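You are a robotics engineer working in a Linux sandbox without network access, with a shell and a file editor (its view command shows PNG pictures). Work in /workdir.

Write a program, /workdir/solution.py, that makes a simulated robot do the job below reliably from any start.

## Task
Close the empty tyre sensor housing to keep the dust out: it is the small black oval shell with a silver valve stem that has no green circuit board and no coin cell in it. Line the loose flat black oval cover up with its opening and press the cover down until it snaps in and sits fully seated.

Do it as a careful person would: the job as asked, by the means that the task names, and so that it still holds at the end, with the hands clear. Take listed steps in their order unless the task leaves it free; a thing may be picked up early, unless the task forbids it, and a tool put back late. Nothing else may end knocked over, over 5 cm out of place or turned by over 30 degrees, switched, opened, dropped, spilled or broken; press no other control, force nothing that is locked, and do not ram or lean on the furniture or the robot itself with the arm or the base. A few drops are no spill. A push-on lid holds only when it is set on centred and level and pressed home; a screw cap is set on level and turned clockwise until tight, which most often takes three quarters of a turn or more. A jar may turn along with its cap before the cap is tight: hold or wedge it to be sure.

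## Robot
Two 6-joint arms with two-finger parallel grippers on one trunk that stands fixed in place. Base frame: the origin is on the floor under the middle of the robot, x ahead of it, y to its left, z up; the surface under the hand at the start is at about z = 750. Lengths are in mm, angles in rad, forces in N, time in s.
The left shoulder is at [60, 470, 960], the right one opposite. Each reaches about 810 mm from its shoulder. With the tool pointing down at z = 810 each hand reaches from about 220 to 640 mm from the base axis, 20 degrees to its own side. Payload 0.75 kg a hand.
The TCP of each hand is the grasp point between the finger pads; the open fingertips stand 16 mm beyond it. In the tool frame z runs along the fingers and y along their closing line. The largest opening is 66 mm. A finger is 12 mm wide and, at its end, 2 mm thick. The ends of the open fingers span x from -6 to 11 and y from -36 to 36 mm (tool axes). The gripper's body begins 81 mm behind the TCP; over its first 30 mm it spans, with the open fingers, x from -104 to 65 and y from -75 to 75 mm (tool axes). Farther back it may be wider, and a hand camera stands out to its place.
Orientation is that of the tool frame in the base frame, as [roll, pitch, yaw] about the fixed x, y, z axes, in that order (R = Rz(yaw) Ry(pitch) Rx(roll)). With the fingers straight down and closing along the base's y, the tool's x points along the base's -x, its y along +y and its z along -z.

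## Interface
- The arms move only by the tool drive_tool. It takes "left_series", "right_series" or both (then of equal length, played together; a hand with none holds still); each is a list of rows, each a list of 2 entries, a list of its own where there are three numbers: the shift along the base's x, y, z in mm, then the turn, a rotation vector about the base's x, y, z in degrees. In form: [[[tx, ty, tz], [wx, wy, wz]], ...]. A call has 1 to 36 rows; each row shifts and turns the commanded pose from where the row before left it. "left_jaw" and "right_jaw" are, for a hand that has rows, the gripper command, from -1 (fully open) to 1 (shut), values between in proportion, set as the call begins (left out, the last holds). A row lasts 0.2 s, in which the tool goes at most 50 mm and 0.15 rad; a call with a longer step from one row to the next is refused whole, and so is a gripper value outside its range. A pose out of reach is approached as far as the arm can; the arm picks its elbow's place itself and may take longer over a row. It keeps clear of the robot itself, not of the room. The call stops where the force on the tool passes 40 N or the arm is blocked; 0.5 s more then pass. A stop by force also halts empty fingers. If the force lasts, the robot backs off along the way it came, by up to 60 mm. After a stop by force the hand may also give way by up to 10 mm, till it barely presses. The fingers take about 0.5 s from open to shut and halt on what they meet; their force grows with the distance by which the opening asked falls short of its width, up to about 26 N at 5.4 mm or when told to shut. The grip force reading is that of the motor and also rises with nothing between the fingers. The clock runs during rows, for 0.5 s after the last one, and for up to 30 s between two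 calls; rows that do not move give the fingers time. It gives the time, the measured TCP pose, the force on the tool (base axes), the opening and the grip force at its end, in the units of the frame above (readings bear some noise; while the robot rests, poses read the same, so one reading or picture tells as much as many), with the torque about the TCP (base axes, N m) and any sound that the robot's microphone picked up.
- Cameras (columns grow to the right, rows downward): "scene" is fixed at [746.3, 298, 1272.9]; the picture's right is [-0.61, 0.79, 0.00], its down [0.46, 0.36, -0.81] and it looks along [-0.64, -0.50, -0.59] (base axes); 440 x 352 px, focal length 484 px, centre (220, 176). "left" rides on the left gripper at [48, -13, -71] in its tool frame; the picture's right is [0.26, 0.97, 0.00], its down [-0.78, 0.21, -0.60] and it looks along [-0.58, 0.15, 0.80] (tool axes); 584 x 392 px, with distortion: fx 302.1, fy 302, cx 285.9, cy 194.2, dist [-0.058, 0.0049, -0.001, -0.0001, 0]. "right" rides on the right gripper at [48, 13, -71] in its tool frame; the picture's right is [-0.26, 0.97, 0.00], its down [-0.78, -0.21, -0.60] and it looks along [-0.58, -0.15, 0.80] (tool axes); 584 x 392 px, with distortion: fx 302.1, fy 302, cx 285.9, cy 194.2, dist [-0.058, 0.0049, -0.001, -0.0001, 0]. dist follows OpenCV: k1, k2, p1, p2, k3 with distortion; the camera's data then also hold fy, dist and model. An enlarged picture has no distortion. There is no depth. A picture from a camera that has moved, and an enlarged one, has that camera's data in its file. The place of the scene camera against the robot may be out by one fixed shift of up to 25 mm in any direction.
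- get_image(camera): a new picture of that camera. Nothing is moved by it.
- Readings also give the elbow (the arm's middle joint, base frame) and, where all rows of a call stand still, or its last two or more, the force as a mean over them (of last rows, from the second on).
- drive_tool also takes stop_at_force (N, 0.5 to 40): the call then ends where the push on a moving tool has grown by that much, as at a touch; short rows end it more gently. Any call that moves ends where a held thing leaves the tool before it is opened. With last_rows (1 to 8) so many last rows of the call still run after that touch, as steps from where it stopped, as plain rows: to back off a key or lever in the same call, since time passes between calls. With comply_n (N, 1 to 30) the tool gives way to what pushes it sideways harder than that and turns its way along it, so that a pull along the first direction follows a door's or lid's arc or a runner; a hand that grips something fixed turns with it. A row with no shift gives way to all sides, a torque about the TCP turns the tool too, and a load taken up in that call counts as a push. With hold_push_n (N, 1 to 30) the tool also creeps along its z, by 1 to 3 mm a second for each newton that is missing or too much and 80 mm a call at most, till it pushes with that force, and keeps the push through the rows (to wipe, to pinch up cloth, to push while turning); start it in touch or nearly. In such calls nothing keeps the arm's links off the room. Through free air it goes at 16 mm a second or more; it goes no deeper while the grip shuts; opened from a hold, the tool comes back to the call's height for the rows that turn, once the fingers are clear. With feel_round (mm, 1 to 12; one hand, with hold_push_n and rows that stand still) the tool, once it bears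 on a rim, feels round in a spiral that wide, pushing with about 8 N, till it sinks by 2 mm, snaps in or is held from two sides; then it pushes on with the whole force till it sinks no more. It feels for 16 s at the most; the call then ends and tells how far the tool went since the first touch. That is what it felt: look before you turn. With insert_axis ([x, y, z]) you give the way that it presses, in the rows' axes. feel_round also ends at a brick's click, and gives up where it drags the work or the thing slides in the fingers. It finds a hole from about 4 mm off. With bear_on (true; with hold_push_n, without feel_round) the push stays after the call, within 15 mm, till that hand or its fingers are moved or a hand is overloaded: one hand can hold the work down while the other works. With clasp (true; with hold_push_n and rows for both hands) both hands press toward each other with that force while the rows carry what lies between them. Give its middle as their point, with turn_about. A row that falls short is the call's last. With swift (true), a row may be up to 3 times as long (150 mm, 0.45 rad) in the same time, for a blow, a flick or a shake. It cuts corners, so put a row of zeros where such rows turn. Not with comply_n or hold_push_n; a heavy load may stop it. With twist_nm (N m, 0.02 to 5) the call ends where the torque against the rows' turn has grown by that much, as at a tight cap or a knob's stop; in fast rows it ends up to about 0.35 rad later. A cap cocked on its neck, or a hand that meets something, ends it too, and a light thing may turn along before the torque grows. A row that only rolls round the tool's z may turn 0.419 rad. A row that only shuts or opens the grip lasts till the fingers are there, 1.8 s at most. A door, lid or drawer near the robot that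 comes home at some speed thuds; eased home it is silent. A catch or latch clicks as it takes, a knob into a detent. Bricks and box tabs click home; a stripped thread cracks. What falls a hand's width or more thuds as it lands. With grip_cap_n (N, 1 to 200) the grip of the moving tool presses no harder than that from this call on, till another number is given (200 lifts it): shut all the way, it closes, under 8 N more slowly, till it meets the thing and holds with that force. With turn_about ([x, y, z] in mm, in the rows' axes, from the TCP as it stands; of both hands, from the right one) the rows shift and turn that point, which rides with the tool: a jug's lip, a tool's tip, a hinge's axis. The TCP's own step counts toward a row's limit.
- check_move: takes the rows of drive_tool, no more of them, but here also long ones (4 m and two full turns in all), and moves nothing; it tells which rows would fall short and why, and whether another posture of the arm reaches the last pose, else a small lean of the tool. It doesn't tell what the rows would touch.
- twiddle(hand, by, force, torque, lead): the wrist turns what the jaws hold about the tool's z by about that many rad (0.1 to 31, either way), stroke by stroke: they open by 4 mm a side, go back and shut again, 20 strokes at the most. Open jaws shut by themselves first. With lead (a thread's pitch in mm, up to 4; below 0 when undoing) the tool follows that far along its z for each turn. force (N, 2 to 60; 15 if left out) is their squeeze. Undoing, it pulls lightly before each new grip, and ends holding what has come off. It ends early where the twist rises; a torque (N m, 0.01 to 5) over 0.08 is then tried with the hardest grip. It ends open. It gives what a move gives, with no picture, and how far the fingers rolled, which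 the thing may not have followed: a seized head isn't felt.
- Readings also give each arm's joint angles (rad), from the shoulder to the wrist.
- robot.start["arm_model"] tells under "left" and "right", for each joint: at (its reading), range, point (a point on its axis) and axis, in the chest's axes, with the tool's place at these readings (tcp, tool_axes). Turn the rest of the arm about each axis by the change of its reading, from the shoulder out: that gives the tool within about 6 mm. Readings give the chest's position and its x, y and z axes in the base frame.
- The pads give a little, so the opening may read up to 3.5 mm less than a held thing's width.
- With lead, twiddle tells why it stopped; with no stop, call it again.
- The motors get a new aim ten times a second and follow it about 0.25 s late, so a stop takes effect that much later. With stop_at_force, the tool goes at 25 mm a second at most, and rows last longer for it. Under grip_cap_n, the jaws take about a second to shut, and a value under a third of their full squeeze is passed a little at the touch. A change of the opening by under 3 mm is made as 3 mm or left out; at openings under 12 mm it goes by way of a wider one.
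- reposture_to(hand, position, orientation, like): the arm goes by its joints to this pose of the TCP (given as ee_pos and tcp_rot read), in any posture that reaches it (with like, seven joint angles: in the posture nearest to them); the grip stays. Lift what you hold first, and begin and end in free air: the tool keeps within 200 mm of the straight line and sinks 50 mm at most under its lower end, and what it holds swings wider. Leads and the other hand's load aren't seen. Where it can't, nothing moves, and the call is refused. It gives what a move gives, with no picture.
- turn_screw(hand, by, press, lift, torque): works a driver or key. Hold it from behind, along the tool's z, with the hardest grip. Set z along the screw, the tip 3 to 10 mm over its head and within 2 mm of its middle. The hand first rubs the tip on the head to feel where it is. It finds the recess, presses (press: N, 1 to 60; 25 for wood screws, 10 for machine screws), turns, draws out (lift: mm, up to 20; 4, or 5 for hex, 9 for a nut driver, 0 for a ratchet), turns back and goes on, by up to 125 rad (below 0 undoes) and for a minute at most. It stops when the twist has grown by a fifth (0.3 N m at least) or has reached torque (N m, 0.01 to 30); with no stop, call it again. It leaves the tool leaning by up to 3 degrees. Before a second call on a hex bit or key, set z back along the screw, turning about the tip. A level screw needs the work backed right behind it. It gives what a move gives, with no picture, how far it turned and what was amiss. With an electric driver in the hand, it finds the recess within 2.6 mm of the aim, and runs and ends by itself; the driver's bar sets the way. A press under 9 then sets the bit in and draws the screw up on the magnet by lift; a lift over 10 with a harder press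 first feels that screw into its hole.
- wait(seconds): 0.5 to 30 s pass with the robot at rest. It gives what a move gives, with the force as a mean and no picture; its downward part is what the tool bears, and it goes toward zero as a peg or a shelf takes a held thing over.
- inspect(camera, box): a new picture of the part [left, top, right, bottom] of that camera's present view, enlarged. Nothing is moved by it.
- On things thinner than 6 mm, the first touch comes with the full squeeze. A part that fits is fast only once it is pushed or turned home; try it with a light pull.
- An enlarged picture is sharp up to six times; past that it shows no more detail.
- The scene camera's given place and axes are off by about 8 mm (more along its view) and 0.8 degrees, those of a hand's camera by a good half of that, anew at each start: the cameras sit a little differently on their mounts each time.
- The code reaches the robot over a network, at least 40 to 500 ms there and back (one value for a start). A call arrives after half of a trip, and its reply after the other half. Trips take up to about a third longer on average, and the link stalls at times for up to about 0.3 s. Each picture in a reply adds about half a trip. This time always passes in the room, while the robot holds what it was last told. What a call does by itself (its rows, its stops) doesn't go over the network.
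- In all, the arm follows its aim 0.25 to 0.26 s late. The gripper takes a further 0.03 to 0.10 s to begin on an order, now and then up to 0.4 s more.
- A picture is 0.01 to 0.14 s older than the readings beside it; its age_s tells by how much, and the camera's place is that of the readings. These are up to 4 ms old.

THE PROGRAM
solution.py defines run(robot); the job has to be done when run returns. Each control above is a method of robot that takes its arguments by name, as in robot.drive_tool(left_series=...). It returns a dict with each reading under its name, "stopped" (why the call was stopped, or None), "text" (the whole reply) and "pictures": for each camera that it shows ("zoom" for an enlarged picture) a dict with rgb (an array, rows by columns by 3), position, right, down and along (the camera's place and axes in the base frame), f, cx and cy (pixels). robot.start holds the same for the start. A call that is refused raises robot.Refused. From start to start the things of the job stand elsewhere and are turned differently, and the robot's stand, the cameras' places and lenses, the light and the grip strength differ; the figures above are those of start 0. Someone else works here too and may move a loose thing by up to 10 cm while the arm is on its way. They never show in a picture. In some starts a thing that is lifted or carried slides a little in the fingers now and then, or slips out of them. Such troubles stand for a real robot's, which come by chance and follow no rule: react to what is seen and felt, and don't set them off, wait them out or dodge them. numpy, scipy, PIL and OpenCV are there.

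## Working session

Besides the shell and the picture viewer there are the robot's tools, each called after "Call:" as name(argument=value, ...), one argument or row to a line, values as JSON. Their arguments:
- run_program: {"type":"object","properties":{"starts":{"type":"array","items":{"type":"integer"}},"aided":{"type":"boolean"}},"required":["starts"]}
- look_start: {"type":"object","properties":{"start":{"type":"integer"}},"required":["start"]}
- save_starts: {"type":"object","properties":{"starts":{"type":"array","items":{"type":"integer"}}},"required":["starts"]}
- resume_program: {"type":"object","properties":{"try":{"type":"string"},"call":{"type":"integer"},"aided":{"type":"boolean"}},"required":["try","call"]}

Start 0 reads:
time: 0.0
left_ee_pos: [326.2, 138.2, 1054.5]
left_tcp_rot: [3.131, -0.007, 3.141]
left_wrist_force: [-0.6, -0.1, 0.1]
left_ft_torque: [-0.13, -0.07, -0.01]
left_opening: 65.9
left_gripper_force: 0.0
left_joint angles: [0.895, 0.236, 0.0, 1.279, 0.0, 1.637, 0.894]
left_elbow: [140.1, 369.9, 1238.0]
right_ee_pos: [367.2, -200.4, 1033.8]
right_tcp_rot: [-3.134, -0.005, -3.14]
right_wrist_force: [0.7, 0.1, 0.0]
right_ft_torque: [0.02, -0.01, -0.02]
right_opening: 65.9
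right_gripper_force: 0.0
right_joint angles: [0.721, 0.175, 0.0, 1.435, -0.002, 1.541, 0.719]
right_elbow: [143.2, -397.1, 1245.1]
chest position: [0.2, -0.1, 960.0]
chest axes: [[1.0, 0.0, 0.0], [0.0, 1.0, 0.0], [0.0, 0.0, 1.0]]
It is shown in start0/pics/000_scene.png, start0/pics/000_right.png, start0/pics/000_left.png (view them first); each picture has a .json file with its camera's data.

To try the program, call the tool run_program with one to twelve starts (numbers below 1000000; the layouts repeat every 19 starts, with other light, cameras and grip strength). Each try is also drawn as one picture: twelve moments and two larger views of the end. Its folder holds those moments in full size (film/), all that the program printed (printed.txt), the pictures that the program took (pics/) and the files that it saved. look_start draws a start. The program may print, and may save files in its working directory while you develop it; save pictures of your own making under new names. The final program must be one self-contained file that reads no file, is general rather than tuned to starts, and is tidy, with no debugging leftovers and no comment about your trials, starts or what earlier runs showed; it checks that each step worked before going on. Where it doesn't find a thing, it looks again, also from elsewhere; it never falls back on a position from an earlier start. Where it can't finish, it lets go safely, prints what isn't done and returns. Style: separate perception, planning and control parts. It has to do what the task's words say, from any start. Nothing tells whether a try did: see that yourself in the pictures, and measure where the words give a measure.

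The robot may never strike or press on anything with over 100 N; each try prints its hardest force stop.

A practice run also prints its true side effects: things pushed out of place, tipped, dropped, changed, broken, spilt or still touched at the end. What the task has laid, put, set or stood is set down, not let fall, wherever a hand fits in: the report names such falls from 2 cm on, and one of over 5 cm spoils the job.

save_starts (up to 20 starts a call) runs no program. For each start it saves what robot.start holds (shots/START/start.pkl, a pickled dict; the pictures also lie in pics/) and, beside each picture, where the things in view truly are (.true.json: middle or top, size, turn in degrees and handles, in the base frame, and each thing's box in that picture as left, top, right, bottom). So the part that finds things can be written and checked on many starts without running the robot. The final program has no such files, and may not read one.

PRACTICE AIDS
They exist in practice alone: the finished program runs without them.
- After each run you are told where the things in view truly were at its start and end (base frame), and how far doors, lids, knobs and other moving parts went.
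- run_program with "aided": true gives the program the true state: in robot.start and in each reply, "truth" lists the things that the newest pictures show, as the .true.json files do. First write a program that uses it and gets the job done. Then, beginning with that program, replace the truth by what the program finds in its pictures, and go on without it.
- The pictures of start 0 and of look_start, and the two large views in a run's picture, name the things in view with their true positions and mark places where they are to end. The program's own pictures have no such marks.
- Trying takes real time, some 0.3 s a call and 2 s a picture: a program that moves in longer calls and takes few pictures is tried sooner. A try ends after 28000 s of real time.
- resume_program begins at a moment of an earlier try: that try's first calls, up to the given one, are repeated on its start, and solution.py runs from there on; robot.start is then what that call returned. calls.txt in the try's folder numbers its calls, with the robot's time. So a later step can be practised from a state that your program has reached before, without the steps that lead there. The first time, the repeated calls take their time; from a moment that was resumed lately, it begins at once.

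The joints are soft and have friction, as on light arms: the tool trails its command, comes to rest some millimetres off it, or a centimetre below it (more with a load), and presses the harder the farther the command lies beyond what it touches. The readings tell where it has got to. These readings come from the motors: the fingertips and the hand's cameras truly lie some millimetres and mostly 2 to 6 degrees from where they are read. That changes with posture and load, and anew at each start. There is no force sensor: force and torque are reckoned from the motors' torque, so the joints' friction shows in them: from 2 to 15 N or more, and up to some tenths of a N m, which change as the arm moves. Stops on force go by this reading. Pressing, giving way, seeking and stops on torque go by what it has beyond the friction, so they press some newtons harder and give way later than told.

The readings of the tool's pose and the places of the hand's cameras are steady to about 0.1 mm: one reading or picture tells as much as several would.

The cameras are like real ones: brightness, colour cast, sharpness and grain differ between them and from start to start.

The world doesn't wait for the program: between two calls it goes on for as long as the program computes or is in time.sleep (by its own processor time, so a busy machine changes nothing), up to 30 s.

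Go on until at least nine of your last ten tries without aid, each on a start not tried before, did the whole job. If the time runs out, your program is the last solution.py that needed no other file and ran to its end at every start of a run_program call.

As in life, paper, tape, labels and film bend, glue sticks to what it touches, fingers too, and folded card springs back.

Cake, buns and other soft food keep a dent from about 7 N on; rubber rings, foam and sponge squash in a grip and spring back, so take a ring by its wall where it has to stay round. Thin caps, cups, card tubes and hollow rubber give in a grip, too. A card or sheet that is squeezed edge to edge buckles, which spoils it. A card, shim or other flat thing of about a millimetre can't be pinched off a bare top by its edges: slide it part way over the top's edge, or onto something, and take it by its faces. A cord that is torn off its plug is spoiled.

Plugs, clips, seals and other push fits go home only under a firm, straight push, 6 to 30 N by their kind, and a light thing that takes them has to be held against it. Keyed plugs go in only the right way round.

```bash
cd /workdir; ls -laR . | head -50; cat start0/pics/*.json; nproc; python3 -c "import cv2, scipy, numpy; print(cv2.__version__, scipy.__version__, numpy.__version__)"; pip list 2>/dev/null
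```

```text
.:
total 16
drwxr-xr-x  4 agent agent 4096 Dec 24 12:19 .
drwxr-xr-x 22 root  root  4096 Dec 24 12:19 ..
drwxr-xr-x  2 agent agent 4096 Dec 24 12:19 pics
drwxr-xr-x  3 agent agent 4096 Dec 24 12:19 start0

./pics:
total 8
drwxr-xr-x 2 agent agent 4096 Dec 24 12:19 .
drwxr-xr-x 4 agent agent 4096 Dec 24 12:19 ..

./start0:
total 12
drwxr-xr-x 3 agent agent 4096 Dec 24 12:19 .
drwxr-xr-x 4 agent agent 4096 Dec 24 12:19 ..
drwxr-xr-x 2 agent agent 4096 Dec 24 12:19 pics

./start0/pics:
total 928
drwxr-xr-x 2 agent agent   4096 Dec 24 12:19 .
drwxr-xr-x 3 agent agent   4096 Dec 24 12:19 ..
-rw-r--r-- 1 agent agent    272 Jan  1  1970 000_left.json
-rw-r--r-- 1 agent agent 361872 Jan  1  1970 000_left.png
-rw-r--r-- 1 agent agent    277 Jan  1  1970 000_right.json
-rw-r--r-- 1 agent agent 350025 Jan  1  1970 000_right.png
-rw-r--r-- 1 agent agent    194 Jan  1  1970 000_scene.json
-rw-r--r-- 1 agent agent 208956 Jan  1  1970 000_scene.png
{"position": [278.3, 125.3, 1126.0], "right": [-0.256, 0.9666, 0.0117], "down": [0.7786, 0.199, 0.5952], "along": [0.5729, 0.1615, -0.8035], "f": 302.1, "cx": 285.9, "cy": 194.2, "fy": 302.0, "dist": [-0.058, 0.0049, -0.001, -0.0001, 0], "model": "radial", "age_s": 0.036}{"position": [318.7, -187.2, 1105.7], "right": [0.2546, 0.9671, -0.0076], "down": [0.7777, -0.2001, 0.5958], "along": [0.5747, -0.1576, -0.8031], "f": 302.1, "cx": 285.9, "cy": 194.2, "fy": 302.0, "dist": [-0.058, 0.0049, -0.001, -0.0001, 0], "model": "radial", "age_s": 0.045}{"position": [746.3, 298.0, 1272.9], "right": [-0.6116, 0.7912, 0.0], "down": [0.4629, 0.3578, -0.811], "along": [-0.6416, -0.496, -0.5851], "f": 483.6, "cx": 220.0, "cy": 176.0, "age_s": 0.104}2
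4.12.0 1.16.1 2.3.5
```

View /workdir/start0/pics/000_scene.png

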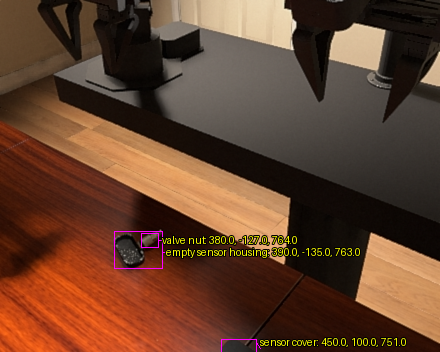

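View /workdir/start0/pics/000_right.png

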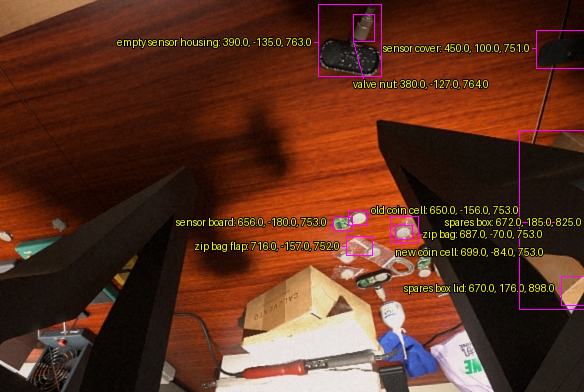

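View /workdir/start0/pics/000_left.png

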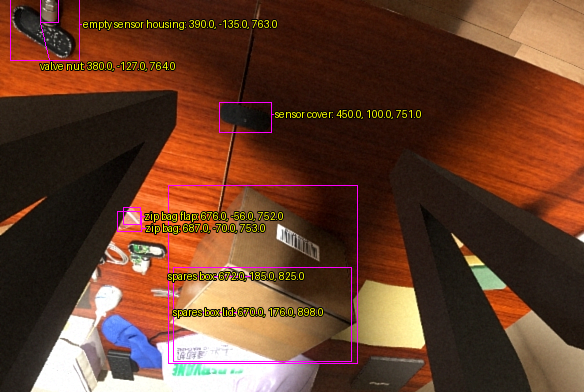

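Call:
save_starts(
  starts=[0,1,2,3,4,5,6,7,8,9,10,11,12,13,14,15,16,17,18],
)

```text
shots/0: start.pkl, pics/000_scene.true.json, pics/000_right.true.json, pics/000_left.true.json
shots/1: start.pkl, pics/000_scene.true.json, pics/000_right.true.json, pics/000_left.true.json
shots/2: start.pkl, pics/000_scene.true.json, pics/000_right.true.json, pics/000_left.true.json
shots/3: start.pkl, pics/000_scene.true.json, pics/000_right.true.json, pics/000_left.true.json
shots/4: start.pkl, pics/000_scene.true.json, pics/000_right.true.json, pics/000_left.true.json
shots/5: start.pkl, pics/000_scene.true.json, pics/000_right.true.json, pics/000_left.true.json
shots/6: start.pkl, pics/000_scene.true.json, pics/000_right.true.json, pics/000_left.true.json
shots/7: start.pkl, pics/000_scene.true.json, pics/000_right.true.json, pics/000_left.true.json
shots/8: start.pkl, pics/000_scene.true.json, pics/000_right.true.json, pics/000_left.true.json
shots/9: start.pkl, pics/000_scene.true.json, pics/000_right.true.json, pics/000_left.true.json
shots/10: start.pkl, pics/000_scene.true.json, pics/000_right.true.json, pics/000_left.true.json
shots/11: start.pkl, pics/000_scene.true.json, pics/000_right.true.json, pics/000_left.true.json
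shots/12: start.pkl, pics/000_scene.true.json, pics/000_right.true.json, pics/000_left.true.json
shots/13: start.pkl, pics/000_scene.true.json, pics/000_right.true.json, pics/000_left.true.json
shots/14: start.pkl, pics/000_scene.true.json, pics/000_right.true.json, pics/000_left.true.json
shots/15: start.pkl, pics/000_scene.true.json, pics/000_right.true.json, pics/000_left.true.json
shots/16: start.pkl, pics/000_scene.true.json, pics/000_right.true.json, pics/000_left.true.json
shots/17: start.pkl, pics/000_scene.true.json, pics/000_right.true.json, pics/000_left.true.json
shots/18: start.pkl, pics/000_scene.true.json, pics/000_right.true.json, pics/000_left.true.json
```

```bash
cd /workdir; ls -R shots/0; cat shots/0/pics/000_right.true.json; echo; cat shots/0/pics/000_left.true.json; python3 -c "
import pickle
d=pickle.load(open('shots/0/start.pkl','rb'))
for k,v in d.items():
    if k=='pictures':
        for c,p in v.items(): print(c,{a:(b if a!='rgb' else b.shape) for a,b in p.items()})
    else: print(k,repr(v))
"
```

```text
shots/0:
pics
start.pkl

shots/0/pics:
000_left.json
000_left.png
000_left.true.json
000_right.json
000_right.png
000_right.true.json
000_scene.json
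000_scene.png
000_scene.true.json
{"time_s": 0.0, "things": [{"name": "empty sensor housing", "centre": [390.0, -135.0, 763.0], "size": [68.0, 69.0, 26.0], "yaw": 67.0, "tilt": 0, "foot_top_z": [750.0, 776.0], "box": [318, 4, 381, 76]}, {"name": "valve nut", "centre": [380.0, -127.0, 764.0], "moves": "turns", "axis": [0.85, -0.41, -0.34], "pivot": [394.0, -133.0, 759.0], "now": 0.0, "shut_open": [0.0, 720.0], "box": [353, 14, 374, 41]}, {"name": "sensor cover", "centre": [450.0, 100.0, 751.0], "size": [65.0, 28.0, 3.0], "yaw": -90.0, "tilt": 0, "foot_top_z": [750.0, 753.0], "box": [536, 30, 592, 68]}, {"name": "spares box lid", "centre": [670.0, 176.0, 898.0], "handles": [[638.0, 97.0, 900.0]], "moves": "turns", "axis": [-0.93, 0.36, 0.0], "pivot": [707.0, 275.0, 899.0], "now": -0.0, "shut_open": [0.0, 150.0], "box": [561, 276, 588, 305]}, {"name": "old coin cell", "centre": [650.0, -156.0, 753.0], "size": [29.0, 24.0, 5.0], "yaw": -77.0, "tilt": 0, "foot_top_z": [750.0, 755.0], "box": [348, 211, 367, 225]}, {"name": "sensor board", "centre": [656.0, -180.0, 753.0], "size": [27.0, 24.0, 6.0], "yaw": -77.0, "tilt": 0, "foot_top_z": [750.0, 756.0], "box": [333, 217, 352, 230]}, {"name": "spares box", "centre": [672.0, 185.0, 825.0], "size": [170.0, 200.0, 150.0], "yaw": -21.0, "tilt": 0, "foot_top_z": [750.0, 900.0], "box": [519, 130, 594, 309]}, {"name": "zip bag flap", "centre": [676.0, -56.0, 752.0], "handles": [[668.0, -45.0, 751.0]], "moves": "turns", "axis": [0.79, 0.62, 0.0], "pivot": [689.0, -71.0, 756.0], "now": -0.0, "shut_open": [0.0, 120.0]}, {"name": "zip bag", "centre": [687.0, -70.0, 753.0], "size": [76.0, 72.0, 7.0], "yaw": -90.0, "tilt": 0, "foot_top_z": [750.0, 757.0], "box": [390, 216, 418, 242]}, {"name": "new coin cell", "centre": [699.0, -84.0, 753.0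], "size": [29.0, 24.0, 5.0], "yaw": 28.0, "tilt": 0, "foot_top_z": [750.0, 756.0], "box": [395, 225, 412, 239]}, {"name": "zip bag flap", "centre": [716.0, -157.0, 752.0], "handles": [[707.0, -146.0, 751.0]], "moves": "turns", "axis": [0.8, 0.6, 0.0], "pivot": [727.0, -172.0, 756.0], "now": -0.0, "shut_open": [0.0, 120.0], "box": [346, 236, 372, 255]}]}
{"time_s": 0.0, "things": [{"name": "empty sensor housing", "centre": [390.0, -135.0, 763.0], "size": [68.0, 69.0, 26.0], "yaw": 67.0, "tilt": 0, "foot_top_z": [750.0, 776.0], "box": [10, -12, 79, 60]}, {"name": "valve nut", "centre": [380.0, -127.0, 764.0], "moves": "turns", "axis": [0.85, -0.41, -0.34], "pivot": [394.0, -133.0, 759.0], "now": 0.0, "shut_open": [0.0, 720.0], "box": [40, -3, 58, 22]}, {"name": "sensor cover", "centre": [450.0, 100.0, 751.0], "size": [65.0, 28.0, 3.0], "yaw": -90.0, "tilt": 0, "foot_top_z": [750.0, 753.0], "box": [219, 102, 271, 132]}, {"name": "spares box lid", "centre": [670.0, 176.0, 898.0], "handles": [[638.0, 97.0, 900.0]], "moves": "turns", "axis": [-0.93, 0.36, 0.0], "pivot": [707.0, 275.0, 899.0], "now": -0.0, "shut_open": [0.0, 150.0], "box": [173, 267, 351, 361]}, {"name": "old coin cell", "centre": [650.0, -156.0, 753.0], "size": [29.0, 24.0, 5.0], "yaw": -77.0, "tilt": 0, "foot_top_z": [750.0, 755.0]}, {"name": "sensor board", "centre": [656.0, -180.0, 753.0], "size": [27.0, 24.0, 6.0], "yaw": -77.0, "tilt": 0, "foot_top_z": [750.0, 756.0]}, {"name": "spares box", "centre": [672.0, 185.0, 825.0], "size": [170.0, 200.0, 150.0], "yaw": -21.0, "tilt": 0, "foot_top_z": [750.0, 900.0], "box": [168, 185, 357, 363]}, {"name": "zip bag flap", "centre": [676.0, -56.0, 752.0], "handles": [[668.0, -45.0, 751.0]], "moves": "turns", "axis": [0.79, 0.62, 0.0], "pivot": [689.0, -71.0, 756.0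], "now": -0.0, "shut_open": [0.0, 120.0], "box": [123, 207, 140, 224]}, {"name": "zip bag", "centre": [687.0, -70.0, 753.0], "size": [76.0, 72.0, 7.0], "yaw": -90.0, "tilt": 0, "foot_top_z": [750.0, 757.0], "box": [117, 211, 141, 231]}, {"name": "new coin cell", "centre": [699.0, -84.0, 753.0], "size": [29.0, 24.0, 5.0], "yaw": 28.0, "tilt": 0, "foot_top_z": [750.0, 756.0]}, {"name": "zip bag flap", "centre": [716.0, -157.0, 752.0], "handles": [[707.0, -146.0, 751.0]], "moves": "turns", "axis": [0.8, 0.6, 0.0], "pivot": [727.0, -172.0, 756.0], "now": -0.0, "shut_open": [0.0, 120.0]}]}stopped None
text 'time: 0.0\nleft_ee_pos: [326.2, 138.2, 1054.5]\nleft_tcp_rot: [3.131, -0.007, 3.141]\nleft_wrist_force: [-0.6, -0.1, 0.1]\nleft_ft_torque: [-0.13, -0.07, -0.01]\nleft_opening: 65.9\nleft_gripper_force: 0.0\nleft_joint angles: [0.895, 0.236, 0.0, 1.279, 0.0, 1.637, 0.894]\nleft_elbow: [140.1, 369.9, 1238.0]\nright_ee_pos: [367.2, -200.4, 1033.8]\nright_tcp_rot: [-3.134, -0.005, -3.14]\nright_wrist_force: [0.7, 0.1, 0.0]\nright_ft_torque: [0.02, -0.01, -0.02]\nright_opening: 65.9\nright_gripper_force: 0.0\nright_joint angles: [0.721, 0.175, 0.0, 1.435, -0.002, 1.541, 0.719]\nright_elbow: [143.2, -397.1, 1245.1]\nchest position: [0.2, -0.1, 960.0]\nchest axes: [[1.0, 0.0, 0.0], [0.0, 1.0, 0.0], [0.0, 0.0, 1.0]]'
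time 0.0
left_ee_pos [326.2, 138.2, 1054.5]
left_tcp_rot [3.131, -0.007, 3.141]
left_wrist_force [-0.6, -0.1, 0.1]
left_ft_torque [-0.13, -0.07, -0.01]
left_opening 65.9
left_gripper_force 0.0
left_joint angles [0.895, 0.236, 0.0, 1.279, 0.0, 1.637, 0.894]
left_elbow [140.1, 369.9, 1238.0]
right_ee_pos [367.2, -200.4, 1033.8]
right_tcp_rot [-3.134, -0.005, -3.14]
right_wrist_force [0.7, 0.1, 0.0]
right_ft_torque [0.02, -0.01, -0.02]
right_opening 65.9
right_gripper_force 0.0
right_joint angles [0.721, 0.175, 0.0, 1.435, -0.002, 1.541, 0.719]
right_elbow [143.2, -397.1, 1245.1]
chest position [0.2, -0.1, 960.0]
chest axes [[1.0, 0.0, 0.0], [0.0, 1.0, 0.0], [0.0, 0.0, 1.0]]
scene {'position': array([ 746.3,  298. , 1272.9]), 'right': array([-0.6116,  0.7912,  0.    ]), 'down': array([ 0.4629,  0.3578, -0.811 ]), 'along': array([-0.6416, -0.496 , -0.5851]), 'f': 483.6, 'cx': 220.0, 'cy': 176.0, 'age_s': 0.104, 'rgb': (352, 440, 3)}
right {'position': array([ 318.7, -187.2, 1105.7]), 'right': array([ 0.2546,  0.9671, -0.0076]), 'down': array([ 0.7777, -0.2001,  0.5958]), 'along': array([ 0.5747, -0.1576, -0.8031]), 'f': 302.1, 'cx': 285.9, 'cy': 194.2, 'fy': 302.0, 'dist': array([-0.058 ,  0.0049, -0.001 , -0.0001,  0.    ]), 'model': 'radial', 'age_s': 0.045, 'rgb': (392, 584, 3)}
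left {'position': array([ 278.3,  125.3, 1126. ]), 'right': array([-0.256 ,  0.9666,  0.0117]), 'down': array([0.7786, 0.199 , 0.5952]), 'along': array([ 0.5729,  0.1615, -0.8035]), 'f': 302.1, 'cx': 285.9, 'cy': 194.2, 'fy': 302.0, 'dist': array([-0.058 ,  0.0049, -0.001 , -0.0001,  0.    ]), 'model': 'radial', 'age_s': 0.036, 'rgb': (392, 584, 3)}
arm_model {'left': {'at': [0.89466, 0.23649, 0.0, 1.27968, -0.00052, 1.63764, 0.89343], 'range': [[-3.05433, 3.05433], [-1.81514, 1.22173], [0.0, 0.0], [0.03491, 3.10669], [-3.05433, 3.05433], [-1.8326, 2.19911], [-3.05433, 3.05433]], 'point': [[60.0, 470.0, -48.1], [60.0, 470.0, 0.0], [60.0, 470.0, 0.0], [140.2, 370.0, 277.7], [265.2, 214.3, 288.6], [327.7, 136.4, 294.1], [326.9, 137.4, 189.3]], 'axis': [[0.0, 0.0, -1.0], [0.78, 0.6258, 0.0], [0.0, 0.0, 0.0], [0.78, 0.6258, 0.0], [-0.6249, 0.7788, -0.0546], [0.78, 0.6258, 0.0005], [0.0073, -0.0099, 0.9999]], 'slides': [False, False, False, False, False, False, False], 'tcp': [326.3, 138.4, 94.3], 'tool_axes': [[-1.0, 0.0004, 0.0065], [0.0004, 1.0, 0.0099], [-0.0065, 0.0099, -0.9999]]}, 'right': {'at': [0.72134, 0.17436, 0.0, 1.43484, -0.00192, 1.54182, 0.71942], 'range': [[-3.05433, 3.05433], [-1.81514, 1.22173], [0.0, 0.0], [0.03491, 3.10669], [-3.05433, 3.05433], [-1.8326, 2.19911], [-3.05433, 3.05433]], 'point': [[60.0, -470.0, -48.0], [60.0, -470.0, 0.0], [60.0, -470.0, 0.0], [143.1, -396.9, 285.1], [293.2, -264.9, 277.4], [368.2, -198.9, 273.6], [367.6, -199.7, 168.9]], 'axis': [[0.0, 0.0, 1.0], [-0.6604, 0.7509, 0.0], [0.0, 0.0, 0.0], [-0.6604, 0.7509, 0.0], [0.7503, 0.6599, -0.0384], [-0.6605, 0.7509, -0.0018], [-0.0058, -0.0075, -1.0]], 'slides': [False, False, False, False, False, False, False], 'tcp': [367.1, -200.4, 73.9], 'tool_axes': [[-1.0, -0.0012, 0.005], [-0.0012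, 1.0, -0.0075], [-0.005, -0.0075, -1.0]]}}
```

```bash
cd /workdir; python3 -c "
import pickle,json,glob,numpy as np,cv2
for s in range(19):
    T={}
    for c in ['scene','left','right']:
        for t in json.load(open(f'shots/{s}/pics/000_{c}.true.json'))['things']:
            T.setdefault(t['name'],t)
    d=pickle.load(open(f'shots/{s}/start.pkl','rb'))
    print(s,d['left_ee_pos'],d['right_ee_pos'],d['pictures']['scene']['position'], d['chest position'])
    for k in T:
        if k in('empty sensor housing','sensor cover'): print('   ',k,T[k]['centre'],T[k]['size'],T[k]['yaw'],T[k]['foot_top_z'])
        elif k=='valve nut': print('   ',k,T[k]['centre'],T[k]['axis'],T[k]['pivot'])
    print('   ',[(k,T[k]['centre'][:2]) for k in T if k not in ('empty sensor housing','sensor cover','valve nut')])
ims=[]
for s in range(19):
    d=pickle.load(open(f'shots/{s}/start.pkl','rb'))
    row=[cv2.copyMakeBorder(d['pictures']['scene']['rgb'],0,40,0,0,0),d['pictures']['left']['rgb'],d['pictures']['right']['rgb']]
    ims.append(np.hstack(row))
import os; os.makedirs('v',exist_ok=True)
for i in range(0,19,4):
    cv2.imwrite(f'v/st{i}.png',np.vstack(ims[i:i+4])[:,:,::-1])
"
```

```text
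0 [326.2, 138.2, 1054.5] [367.2, -200.4, 1033.8] [ 746.3  298.  1272.9] [0.2, -0.1, 960.0]
    empty sensor housing [390.0, -135.0, 763.0] [68.0, 69.0, 26.0] 67.0 [750.0, 776.0]
    valve nut [380.0, -127.0, 764.0] [0.85, -0.41, -0.34] [394.0, -133.0, 759.0]
    sensor cover [450.0, 100.0, 751.0] [65.0, 28.0, 3.0] -90.0 [750.0, 753.0]
    [('spares box lid', [670.0, 176.0]), ('old coin cell', [650.0, -156.0]), ('sensor board', [656.0, -180.0]), ('spares box', [672.0, 185.0]), ('zip bag flap', [676.0, -56.0]), ('zip bag', [687.0, -70.0]), ('new coin cell', [699.0, -84.0])]
1 [364.0, 206.7, 1041.4] [335.8, -112.4, 980.3] [ -41.  -384.3 1380.2] [-0.0, 0.1, 959.9]
    empty sensor housing [283.0, -98.0, 763.0] [68.0, 69.0, 26.0] 52.0 [750.0, 776.0]
    valve nut [275.0, -88.0, 764.0] [0.71, -0.62, -0.34] [287.0, -98.0, 759.0]
    sensor cover [400.0, 150.0, 751.0] [65.0, 28.0, 3.0] -90.0 [750.0, 753.0]
    [('spares box lid', [620.0, 226.0]), ('spares box', [622.0, 234.0]), ('old coin cell', [600.0, -106.0]), ('sensor board', [606.0, -131.0]), ('zip bag flap', [626.0, -6.0]), ('zip bag', [637.0, -20.0]), ('new coin cell', [649.0, -35.0]), ('nail brush', [490.0, 480.0]), ('thread spool', [664.0, 218.0])]
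2 [401.0, 262.4, 947.9] [328.0, -132.8, 1007.6] [  25.4  368.7 1424.9] [-0.0, 0.1, 960.0]
    empty sensor housing [418.0, -16.0, 763.0] [68.0, 69.0, 26.0] -87.0 [750.0, 776.0]
    sensor cover [400.0, 100.0, 751.0] [65.0, 28.0, 3.0] -90.0 [750.0, 753.0]
    valve nut [431.0, -19.0, 764.0] [-0.94, 0.0, -0.34] [416.0, -19.0, 759.0]
    [('spares box lid', [620.0, 176.0]), ('nail brush', [490.0, 430.0]), ('spares box', [622.0, 184.0]), ('old coin cell', [600.0, -156.0]), ('sensor board', [606.0, -181.0]), ('sponge', [565.0, 570.0]), ('zip bag flap', [626.0, -56.0]), ('zip bag', [637.0, -70.0]), ('new coin cell', [649.0, -85.0])]
3 [391.0, 147.5, 974.0] [324.4, -140.2, 1023.1] [ 731.6  -14.7 1408.9] [0.1, -0.0, 960.0]
    empty sensor housing [376.0, -116.0, 763.0] [68.0, 69.0, 26.0] 152.0 [750.0, 776.0]
    sensor cover [400.0, 100.0, 751.0] [65.0, 28.0, 3.0] -90.0 [750.0, 753.0]
    valve nut [367.0, -126.0, 764.0] [0.48, 0.81, -0.34] [375.0, -113.0, 759.0]
    [('spares box lid', [620.0, 176.0]), ('spares box', [622.0, 184.0]), ('thread spool', [664.0, 168.0]), ('nail brush', [490.0, 430.0]), ('old coin cell', [600.0, -156.0]), ('zip bag flap', [626.0, -56.0]), ('sensor board', [606.0, -181.0]), ('zip bag', [637.0, -70.0]), ('new coin cell', [649.0, -85.0]), ('open tyre sensor', [716.0, -24.0])]
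4 [370.9, 192.3, 947.1] [317.9, -156.0, 1041.5] [ 673.8  123.6 1448.4] [0.2, 0.1, 960.0]
    empty sensor housing [381.0, -95.0, 763.0] [68.0, 69.0, 26.0] -102.0 [750.0, 776.0]
    sensor cover [400.0, 100.0, 751.0] [65.0, 28.0, 3.0] -90.0 [750.0, 753.0]
    valve nut [393.0, -101.0, 764.0] [-0.91, 0.24, -0.34] [378.0, -97.0, 759.0]
    [('spares box lid', [620.0, 176.0]), ('spares box', [622.0, 184.0]), ('old coin cell', [600.0, -156.0]), ('zip bag flap', [626.0, -56.0]), ('sensor board', [606.0, -181.0]), ('zip bag', [637.0, -70.0]), ('new coin cell', [649.0, -85.0]), ('open tyre sensor', [716.0, -24.0])]
5 [372.3, 278.4, 966.2] [343.0, -87.6, 1009.9] [1110.6   96.7 1460.5] [-0.1, 0.2, 959.9]
    empty sensor housing [326.0, 21.0, 763.0] [68.0, 69.0, 26.0] 22.0 [750.0, 776.0]
    valve nut [324.0, 34.0, 764.0] [0.31, -0.89, -0.34] [329.0, 19.0, 759.0]
    sensor cover [450.0, 100.0, 751.0] [65.0, 28.0, 3.0] -90.0 [750.0, 753.0]
    [('nail brush', [540.0, 430.0]), ('spares box lid', [670.0, 176.0]), ('spares box', [672.0, 184.0]), ('old coin cell', [650.0, -156.0]), ('sensor board', [656.0, -181.0]), ('zip bag flap', [676.0, -56.0]), ('zip bag', [687.0, -70.0]), ('sponge', [615.0, 570.0]), ('new coin cell', [699.0, -85.0])]
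6 [362.5, 209.0, 1018.7] [346.6, -71.5, 981.1] [ 657.7   46.7 1440.8] [-0.0, 0.1, 960.0]
    empty sensor housing [364.0, -33.0, 763.0] [68.0, 69.0, 26.0] 93.0 [750.0, 776.0]
    valve nut [351.0, -31.0, 764.0] [0.94, 0.01, -0.34] [366.0, -31.0, 759.0]
    sensor cover [400.0, 150.0, 751.0] [65.0, 28.0, 3.0] -90.0 [750.0, 753.0]
    [('spares box lid', [620.0, 226.0]), ('spares box', [622.0, 234.0]), ('old coin cell', [600.0, -106.0]), ('sensor board', [606.0, -131.0]), ('zip bag flap', [626.0, -6.0]), ('zip bag', [637.0, -20.0]), ('new coin cell', [649.0, -35.0]), ('thread spool', [664.0, 218.0]), ('nail brush', [490.0, 480.0])]
7 [352.1, 225.9, 1000.2] [394.9, -135.2, 969.4] [ 918.3 -266.  1692. ] [0.1, -0.0, 960.2]
    empty sensor housing [482.0, -4.0, 763.0] [68.0, 69.0, 26.0] 31.0 [750.0, 776.0]
    valve nut [478.0, 9.0, 764.0] [0.45, -0.83, -0.34] [486.0, -5.0, 759.0]
    sensor cover [450.0, 100.0, 751.0] [65.0, 28.0, 3.0] -90.0 [750.0, 753.0]
    [('old coin cell', [650.0, -156.0]), ('spares box lid', [670.0, 176.0]), ('sensor board', [656.0, -181.0]), ('nail brush', [540.0, 430.0]), ('zip bag flap', [676.0, -56.0]), ('zip bag', [687.0, -70.0]), ('new coin cell', [699.0, -85.0]), ('spares box', [672.0, 184.0])]
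8 [404.4, 102.2, 946.0] [366.7, -202.2, 1015.3] [   8.4 -378.1 1437.3] [-0.0, 0.1, 960.1]
    empty sensor housing [342.0, -159.0, 763.0] [68.0, 69.0, 26.0] 59.0 [750.0, 776.0]
    sensor cover [400.0, 50.0, 751.0] [65.0, 28.0, 3.0] -90.0 [750.0, 753.0]
    valve nut [332.0, -150.0, 764.0] [0.78, -0.52, -0.34] [345.0, -159.0, 759.0]
    [('spares box lid', [620.0, 126.0]), ('spares box', [622.0, 134.0]), ('nail brush', [490.0, 380.0]), ('old coin cell', [600.0, -206.0]), ('sensor board', [606.0, -231.0]), ('zip bag flap', [626.0, -106.0]), ('zip bag', [637.0, -120.0]), ('new coin cell', [649.0, -135.0]), ('open tyre sensor', [716.0, -74.0])]
9 [327.9, 134.3, 1032.1] [379.0, -176.9, 990.9] [ 617.3  247.2 1429.6] [-0.1, -0.2, 959.9]
    empty sensor housing [376.0, -121.0, 763.0] [68.0, 69.0, 26.0] -171.0 [750.0, 776.0]
    valve nut [375.0, -134.0, 764.0] [-0.1, 0.93, -0.34] [373.0, -119.0, 759.0]
    sensor cover [400.0, 150.0, 751.0] [65.0, 28.0, 3.0] -90.0 [750.0, 753.0]
    [('spares box lid', [620.0, 226.0]), ('sensor board', [606.0, -131.0]), ('old coin cell', [600.0, -106.0]), ('spares box', [622.0, 234.0]), ('zip bag flap', [666.0, -107.0]), ('zip bag', [675.0, -121.0]), ('new coin cell', [688.0, -134.0]), ('bare sensor board', [522.0, -497.0]), ('thread spool', [664.0, 218.0])]
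10 [415.9, 304.8, 1055.2] [286.5, -39.7, 925.3] [ 662.3  269.8 1454.4] [0.1, -0.2, 960.0]
    empty sensor housing [334.0, 29.0, 763.0] [68.0, 69.0, 26.0] -104.0 [750.0, 776.0]
    valve nut [345.0, 23.0, 764.0] [-0.9, 0.27, -0.34] [330.0, 28.0, 759.0]
    sensor cover [400.0, 100.0, 751.0] [65.0, 28.0, 3.0] -90.0 [750.0, 753.0]
    [('spares box lid', [620.0, 176.0]), ('nail brush', [490.0, 430.0]), ('spares box', [622.0, 184.0]), ('thread spool', [629.0, 203.0]), ('old coin cell', [600.0, -156.0]), ('zip bag flap', [626.0, -56.0]), ('sensor board', [606.0, -181.0]), ('zip bag', [637.0, -70.0]), ('new coin cell', [649.0, -85.0]), ('sponge', [565.0, 570.0])]
11 [392.5, 143.2, 976.2] [327.4, -134.3, 1033.9] [ 656.3  424.5 1399.8] [-0.0, -0.1, 960.0]
    empty sensor housing [523.0, -104.0, 763.0] [68.0, 69.0, 26.0] 123.0 [750.0, 776.0]
    sensor cover [400.0, 100.0, 751.0] [65.0, 28.0, 3.0] -90.0 [750.0, 753.0]
    valve nut [510.0, -108.0, 764.0] [0.81, 0.48, -0.34] [524.0, -100.0, 759.0]
    [('spares box lid', [620.0, 176.0]), ('spares box', [622.0, 184.0]), ('thread spool', [664.0, 168.0]), ('nail brush', [490.0, 430.0]), ('zip bag flap', [626.0, -56.0]), ('old coin cell', [600.0, -156.0]), ('sensor board', [606.0, -181.0]), ('zip bag', [637.0, -70.0]), ('new coin cell', [649.0, -85.0]), ('open tyre sensor', [716.0, -24.0])]
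12 [361.3, 210.5, 1017.4] [342.1, -90.7, 996.3] [ 767.8   62.8 1412.9] [-0.1, -0.1, 960.1]
    empty sensor housing [462.0, 0.0, 763.0] [68.0, 69.0, 26.0] -20.0 [750.0, 776.0]
    valve nut [469.0, 11.0, 764.0] [-0.37, -0.86, -0.34] [463.0, -3.0, 759.0]
    sensor cover [450.0, 100.0, 751.0] [65.0, 28.0, 3.0] -90.0 [750.0, 753.0]
    [('spares box lid', [670.0, 176.0]), ('spares box', [672.0, 184.0]), ('nail brush', [540.0, 430.0]), ('old coin cell', [650.0, -156.0]), ('sensor board', [656.0, -181.0]), ('zip bag flap', [676.0, -56.0]), ('zip bag', [687.0, -70.0]), ('new coin cell', [699.0, -85.0]), ('lamp switch', [333.0, 586.0])]
13 [379.9, 228.1, 956.9] [345.4, -77.5, 987.1] [ 7.9430e+02 -4.0000e-01  1.3757e+03] [0.1, 0.1, 959.9]
    empty sensor housing [458.0, 34.0, 763.0] [68.0, 69.0, 26.0] 42.0 [750.0, 776.0]
    sensor cover [400.0, 150.0, 751.0] [65.0, 28.0, 3.0] -90.0 [750.0, 753.0]
    valve nut [452.0, 46.0, 764.0] [0.59, -0.73, -0.34] [462.0, 34.0, 759.0]
    [('spares box lid', [620.0, 226.0]), ('spares box', [622.0, 234.0]), ('nail brush', [490.0, 480.0]), ('old coin cell', [600.0, -106.0]), ('sensor board', [606.0, -131.0]), ('zip bag', [637.0, -20.0]), ('new coin cell', [649.0, -35.0]), ('zip bag flap', [666.0, -107.0])]
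14 [380.1, 174.4, 992.0] [412.6, -197.1, 980.6] [  45.6  389.5 1393.7] [-0.2, 0.1, 960.2]
    empty sensor housing [423.0, -122.0, 763.0] [68.0, 69.0, 26.0] -167.0 [750.0, 776.0]
    valve nut [423.0, -135.0, 764.0] [-0.17, 0.92, -0.34] [420.0, -120.0, 759.0]
    sensor cover [400.0, 100.0, 751.0] [65.0, 28.0, 3.0] -90.0 [750.0, 753.0]
    [('spares box lid', [620.0, 176.0]), ('old coin cell', [600.0, -156.0]), ('sensor board', [606.0, -180.0]), ('spares box', [622.0, 185.0]), ('zip bag flap', [626.0, -56.0]), ('new coin cell', [649.0, -84.0]), ('zip bag', [637.0, -70.0]), ('nail brush', [490.0, 430.0]), ('thread spool', [664.0, 168.0])]
15 [329.9, 127.6, 1042.9] [365.7, -203.0, 980.9] [ 810.6 -226.3 1381.7] [0.1, 0.1, 960.2]
    empty sensor housing [512.0, -93.0, 763.0] [68.0, 69.0, 26.0] -15.0 [750.0, 776.0]
    valve nut [518.0, -81.0, 764.0] [-0.29, -0.89, -0.34] [514.0, -96.0, 759.0]
    sensor cover [400.0, 100.0, 751.0] [65.0, 28.0, 3.0] -90.0 [750.0, 753.0]
    [('spares box lid', [620.0, 176.0]), ('old coin cell', [600.0, -156.0]), ('sensor board', [606.0, -181.0]), ('spares box', [622.0, 184.0]), ('zip bag', [637.0, -70.0]), ('new coin cell', [649.0, -85.0]), ('zip bag flap', [666.0, -157.0]), ('thread spool', [664.0, 168.0])]
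16 [334.4, 115.4, 1035.0] [409.9, -260.5, 989.6] [-390.7 -488.7 1563.1] [-0.2, -0.0, 960.0]
    empty sensor housing [370.0, -152.0, 763.0] [68.0, 69.0, 26.0] -121.0 [750.0, 776.0]
    valve nut [380.0, -161.0, 764.0] [-0.78, 0.53, -0.34] [367.0, -153.0, 759.0]
    sensor cover [400.0, 50.0, 751.0] [65.0, 28.0, 3.0] -90.0 [750.0, 753.0]
    [('old coin cell', [600.0, -206.0]), ('sensor board', [606.0, -230.0]), ('spares box lid', [620.0, 126.0]), ('zip bag flap', [666.0, -207.0]), ('new coin cell', [649.0, -134.0]), ('zip bag', [675.0, -221.0]), ('spares box', [622.0, 135.0]), ('nail brush', [490.0, 380.0])]
17 [330.5, 127.6, 1052.0] [382.7, -167.9, 957.8] [ 667.6 -386.1 1362.9] [-0.1, 0.0, 959.8]
    empty sensor housing [452.0, -104.0, 763.0] [68.0, 69.0, 26.0] 148.0 [750.0, 776.0]
    valve nut [442.0, -114.0, 764.0] [0.53, 0.77, -0.34] [451.0, -101.0, 759.0]
    sensor cover [450.0, 100.0, 751.0] [65.0, 28.0, 3.0] -90.0 [750.0, 753.0]
    [('old coin cell', [650.0, -156.0]), ('sensor board', [656.0, -181.0]), ('zip bag flap', [676.0, -56.0]), ('spares box lid', [670.0, 176.0]), ('zip bag', [687.0, -70.0]), ('new coin cell', [699.0, -85.0]), ('spares box', [672.0, 184.0])]
18 [278.3, 83.3, 1054.6] [367.8, -200.0, 1031.8] [ 710.   177.9 1420.8] [0.0, -0.1, 960.1]
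    empty sensor housing [397.0, -160.0, 763.0] [68.0, 69.0, 26.0] -141.0 [750.0, 776.0]
    valve nut [403.0, -172.0, 764.0] [-0.55, 0.76, -0.34] [393.0, -159.0, 759.0]
    sensor cover [400.0, 100.0, 751.0] [65.0, 28.0, 3.0] -90.0 [750.0, 753.0]
    [('old coin cell', [600.0, -156.0]), ('sensor board', [606.0, -181.0]), ('spares box lid', [620.0, 176.0]), ('zip bag flap', [666.0, -157.0]), ('new coin cell', [649.0, -85.0]), ('zip bag', [675.0, -171.0]), ('spares box', [622.0, 184.0])]
```

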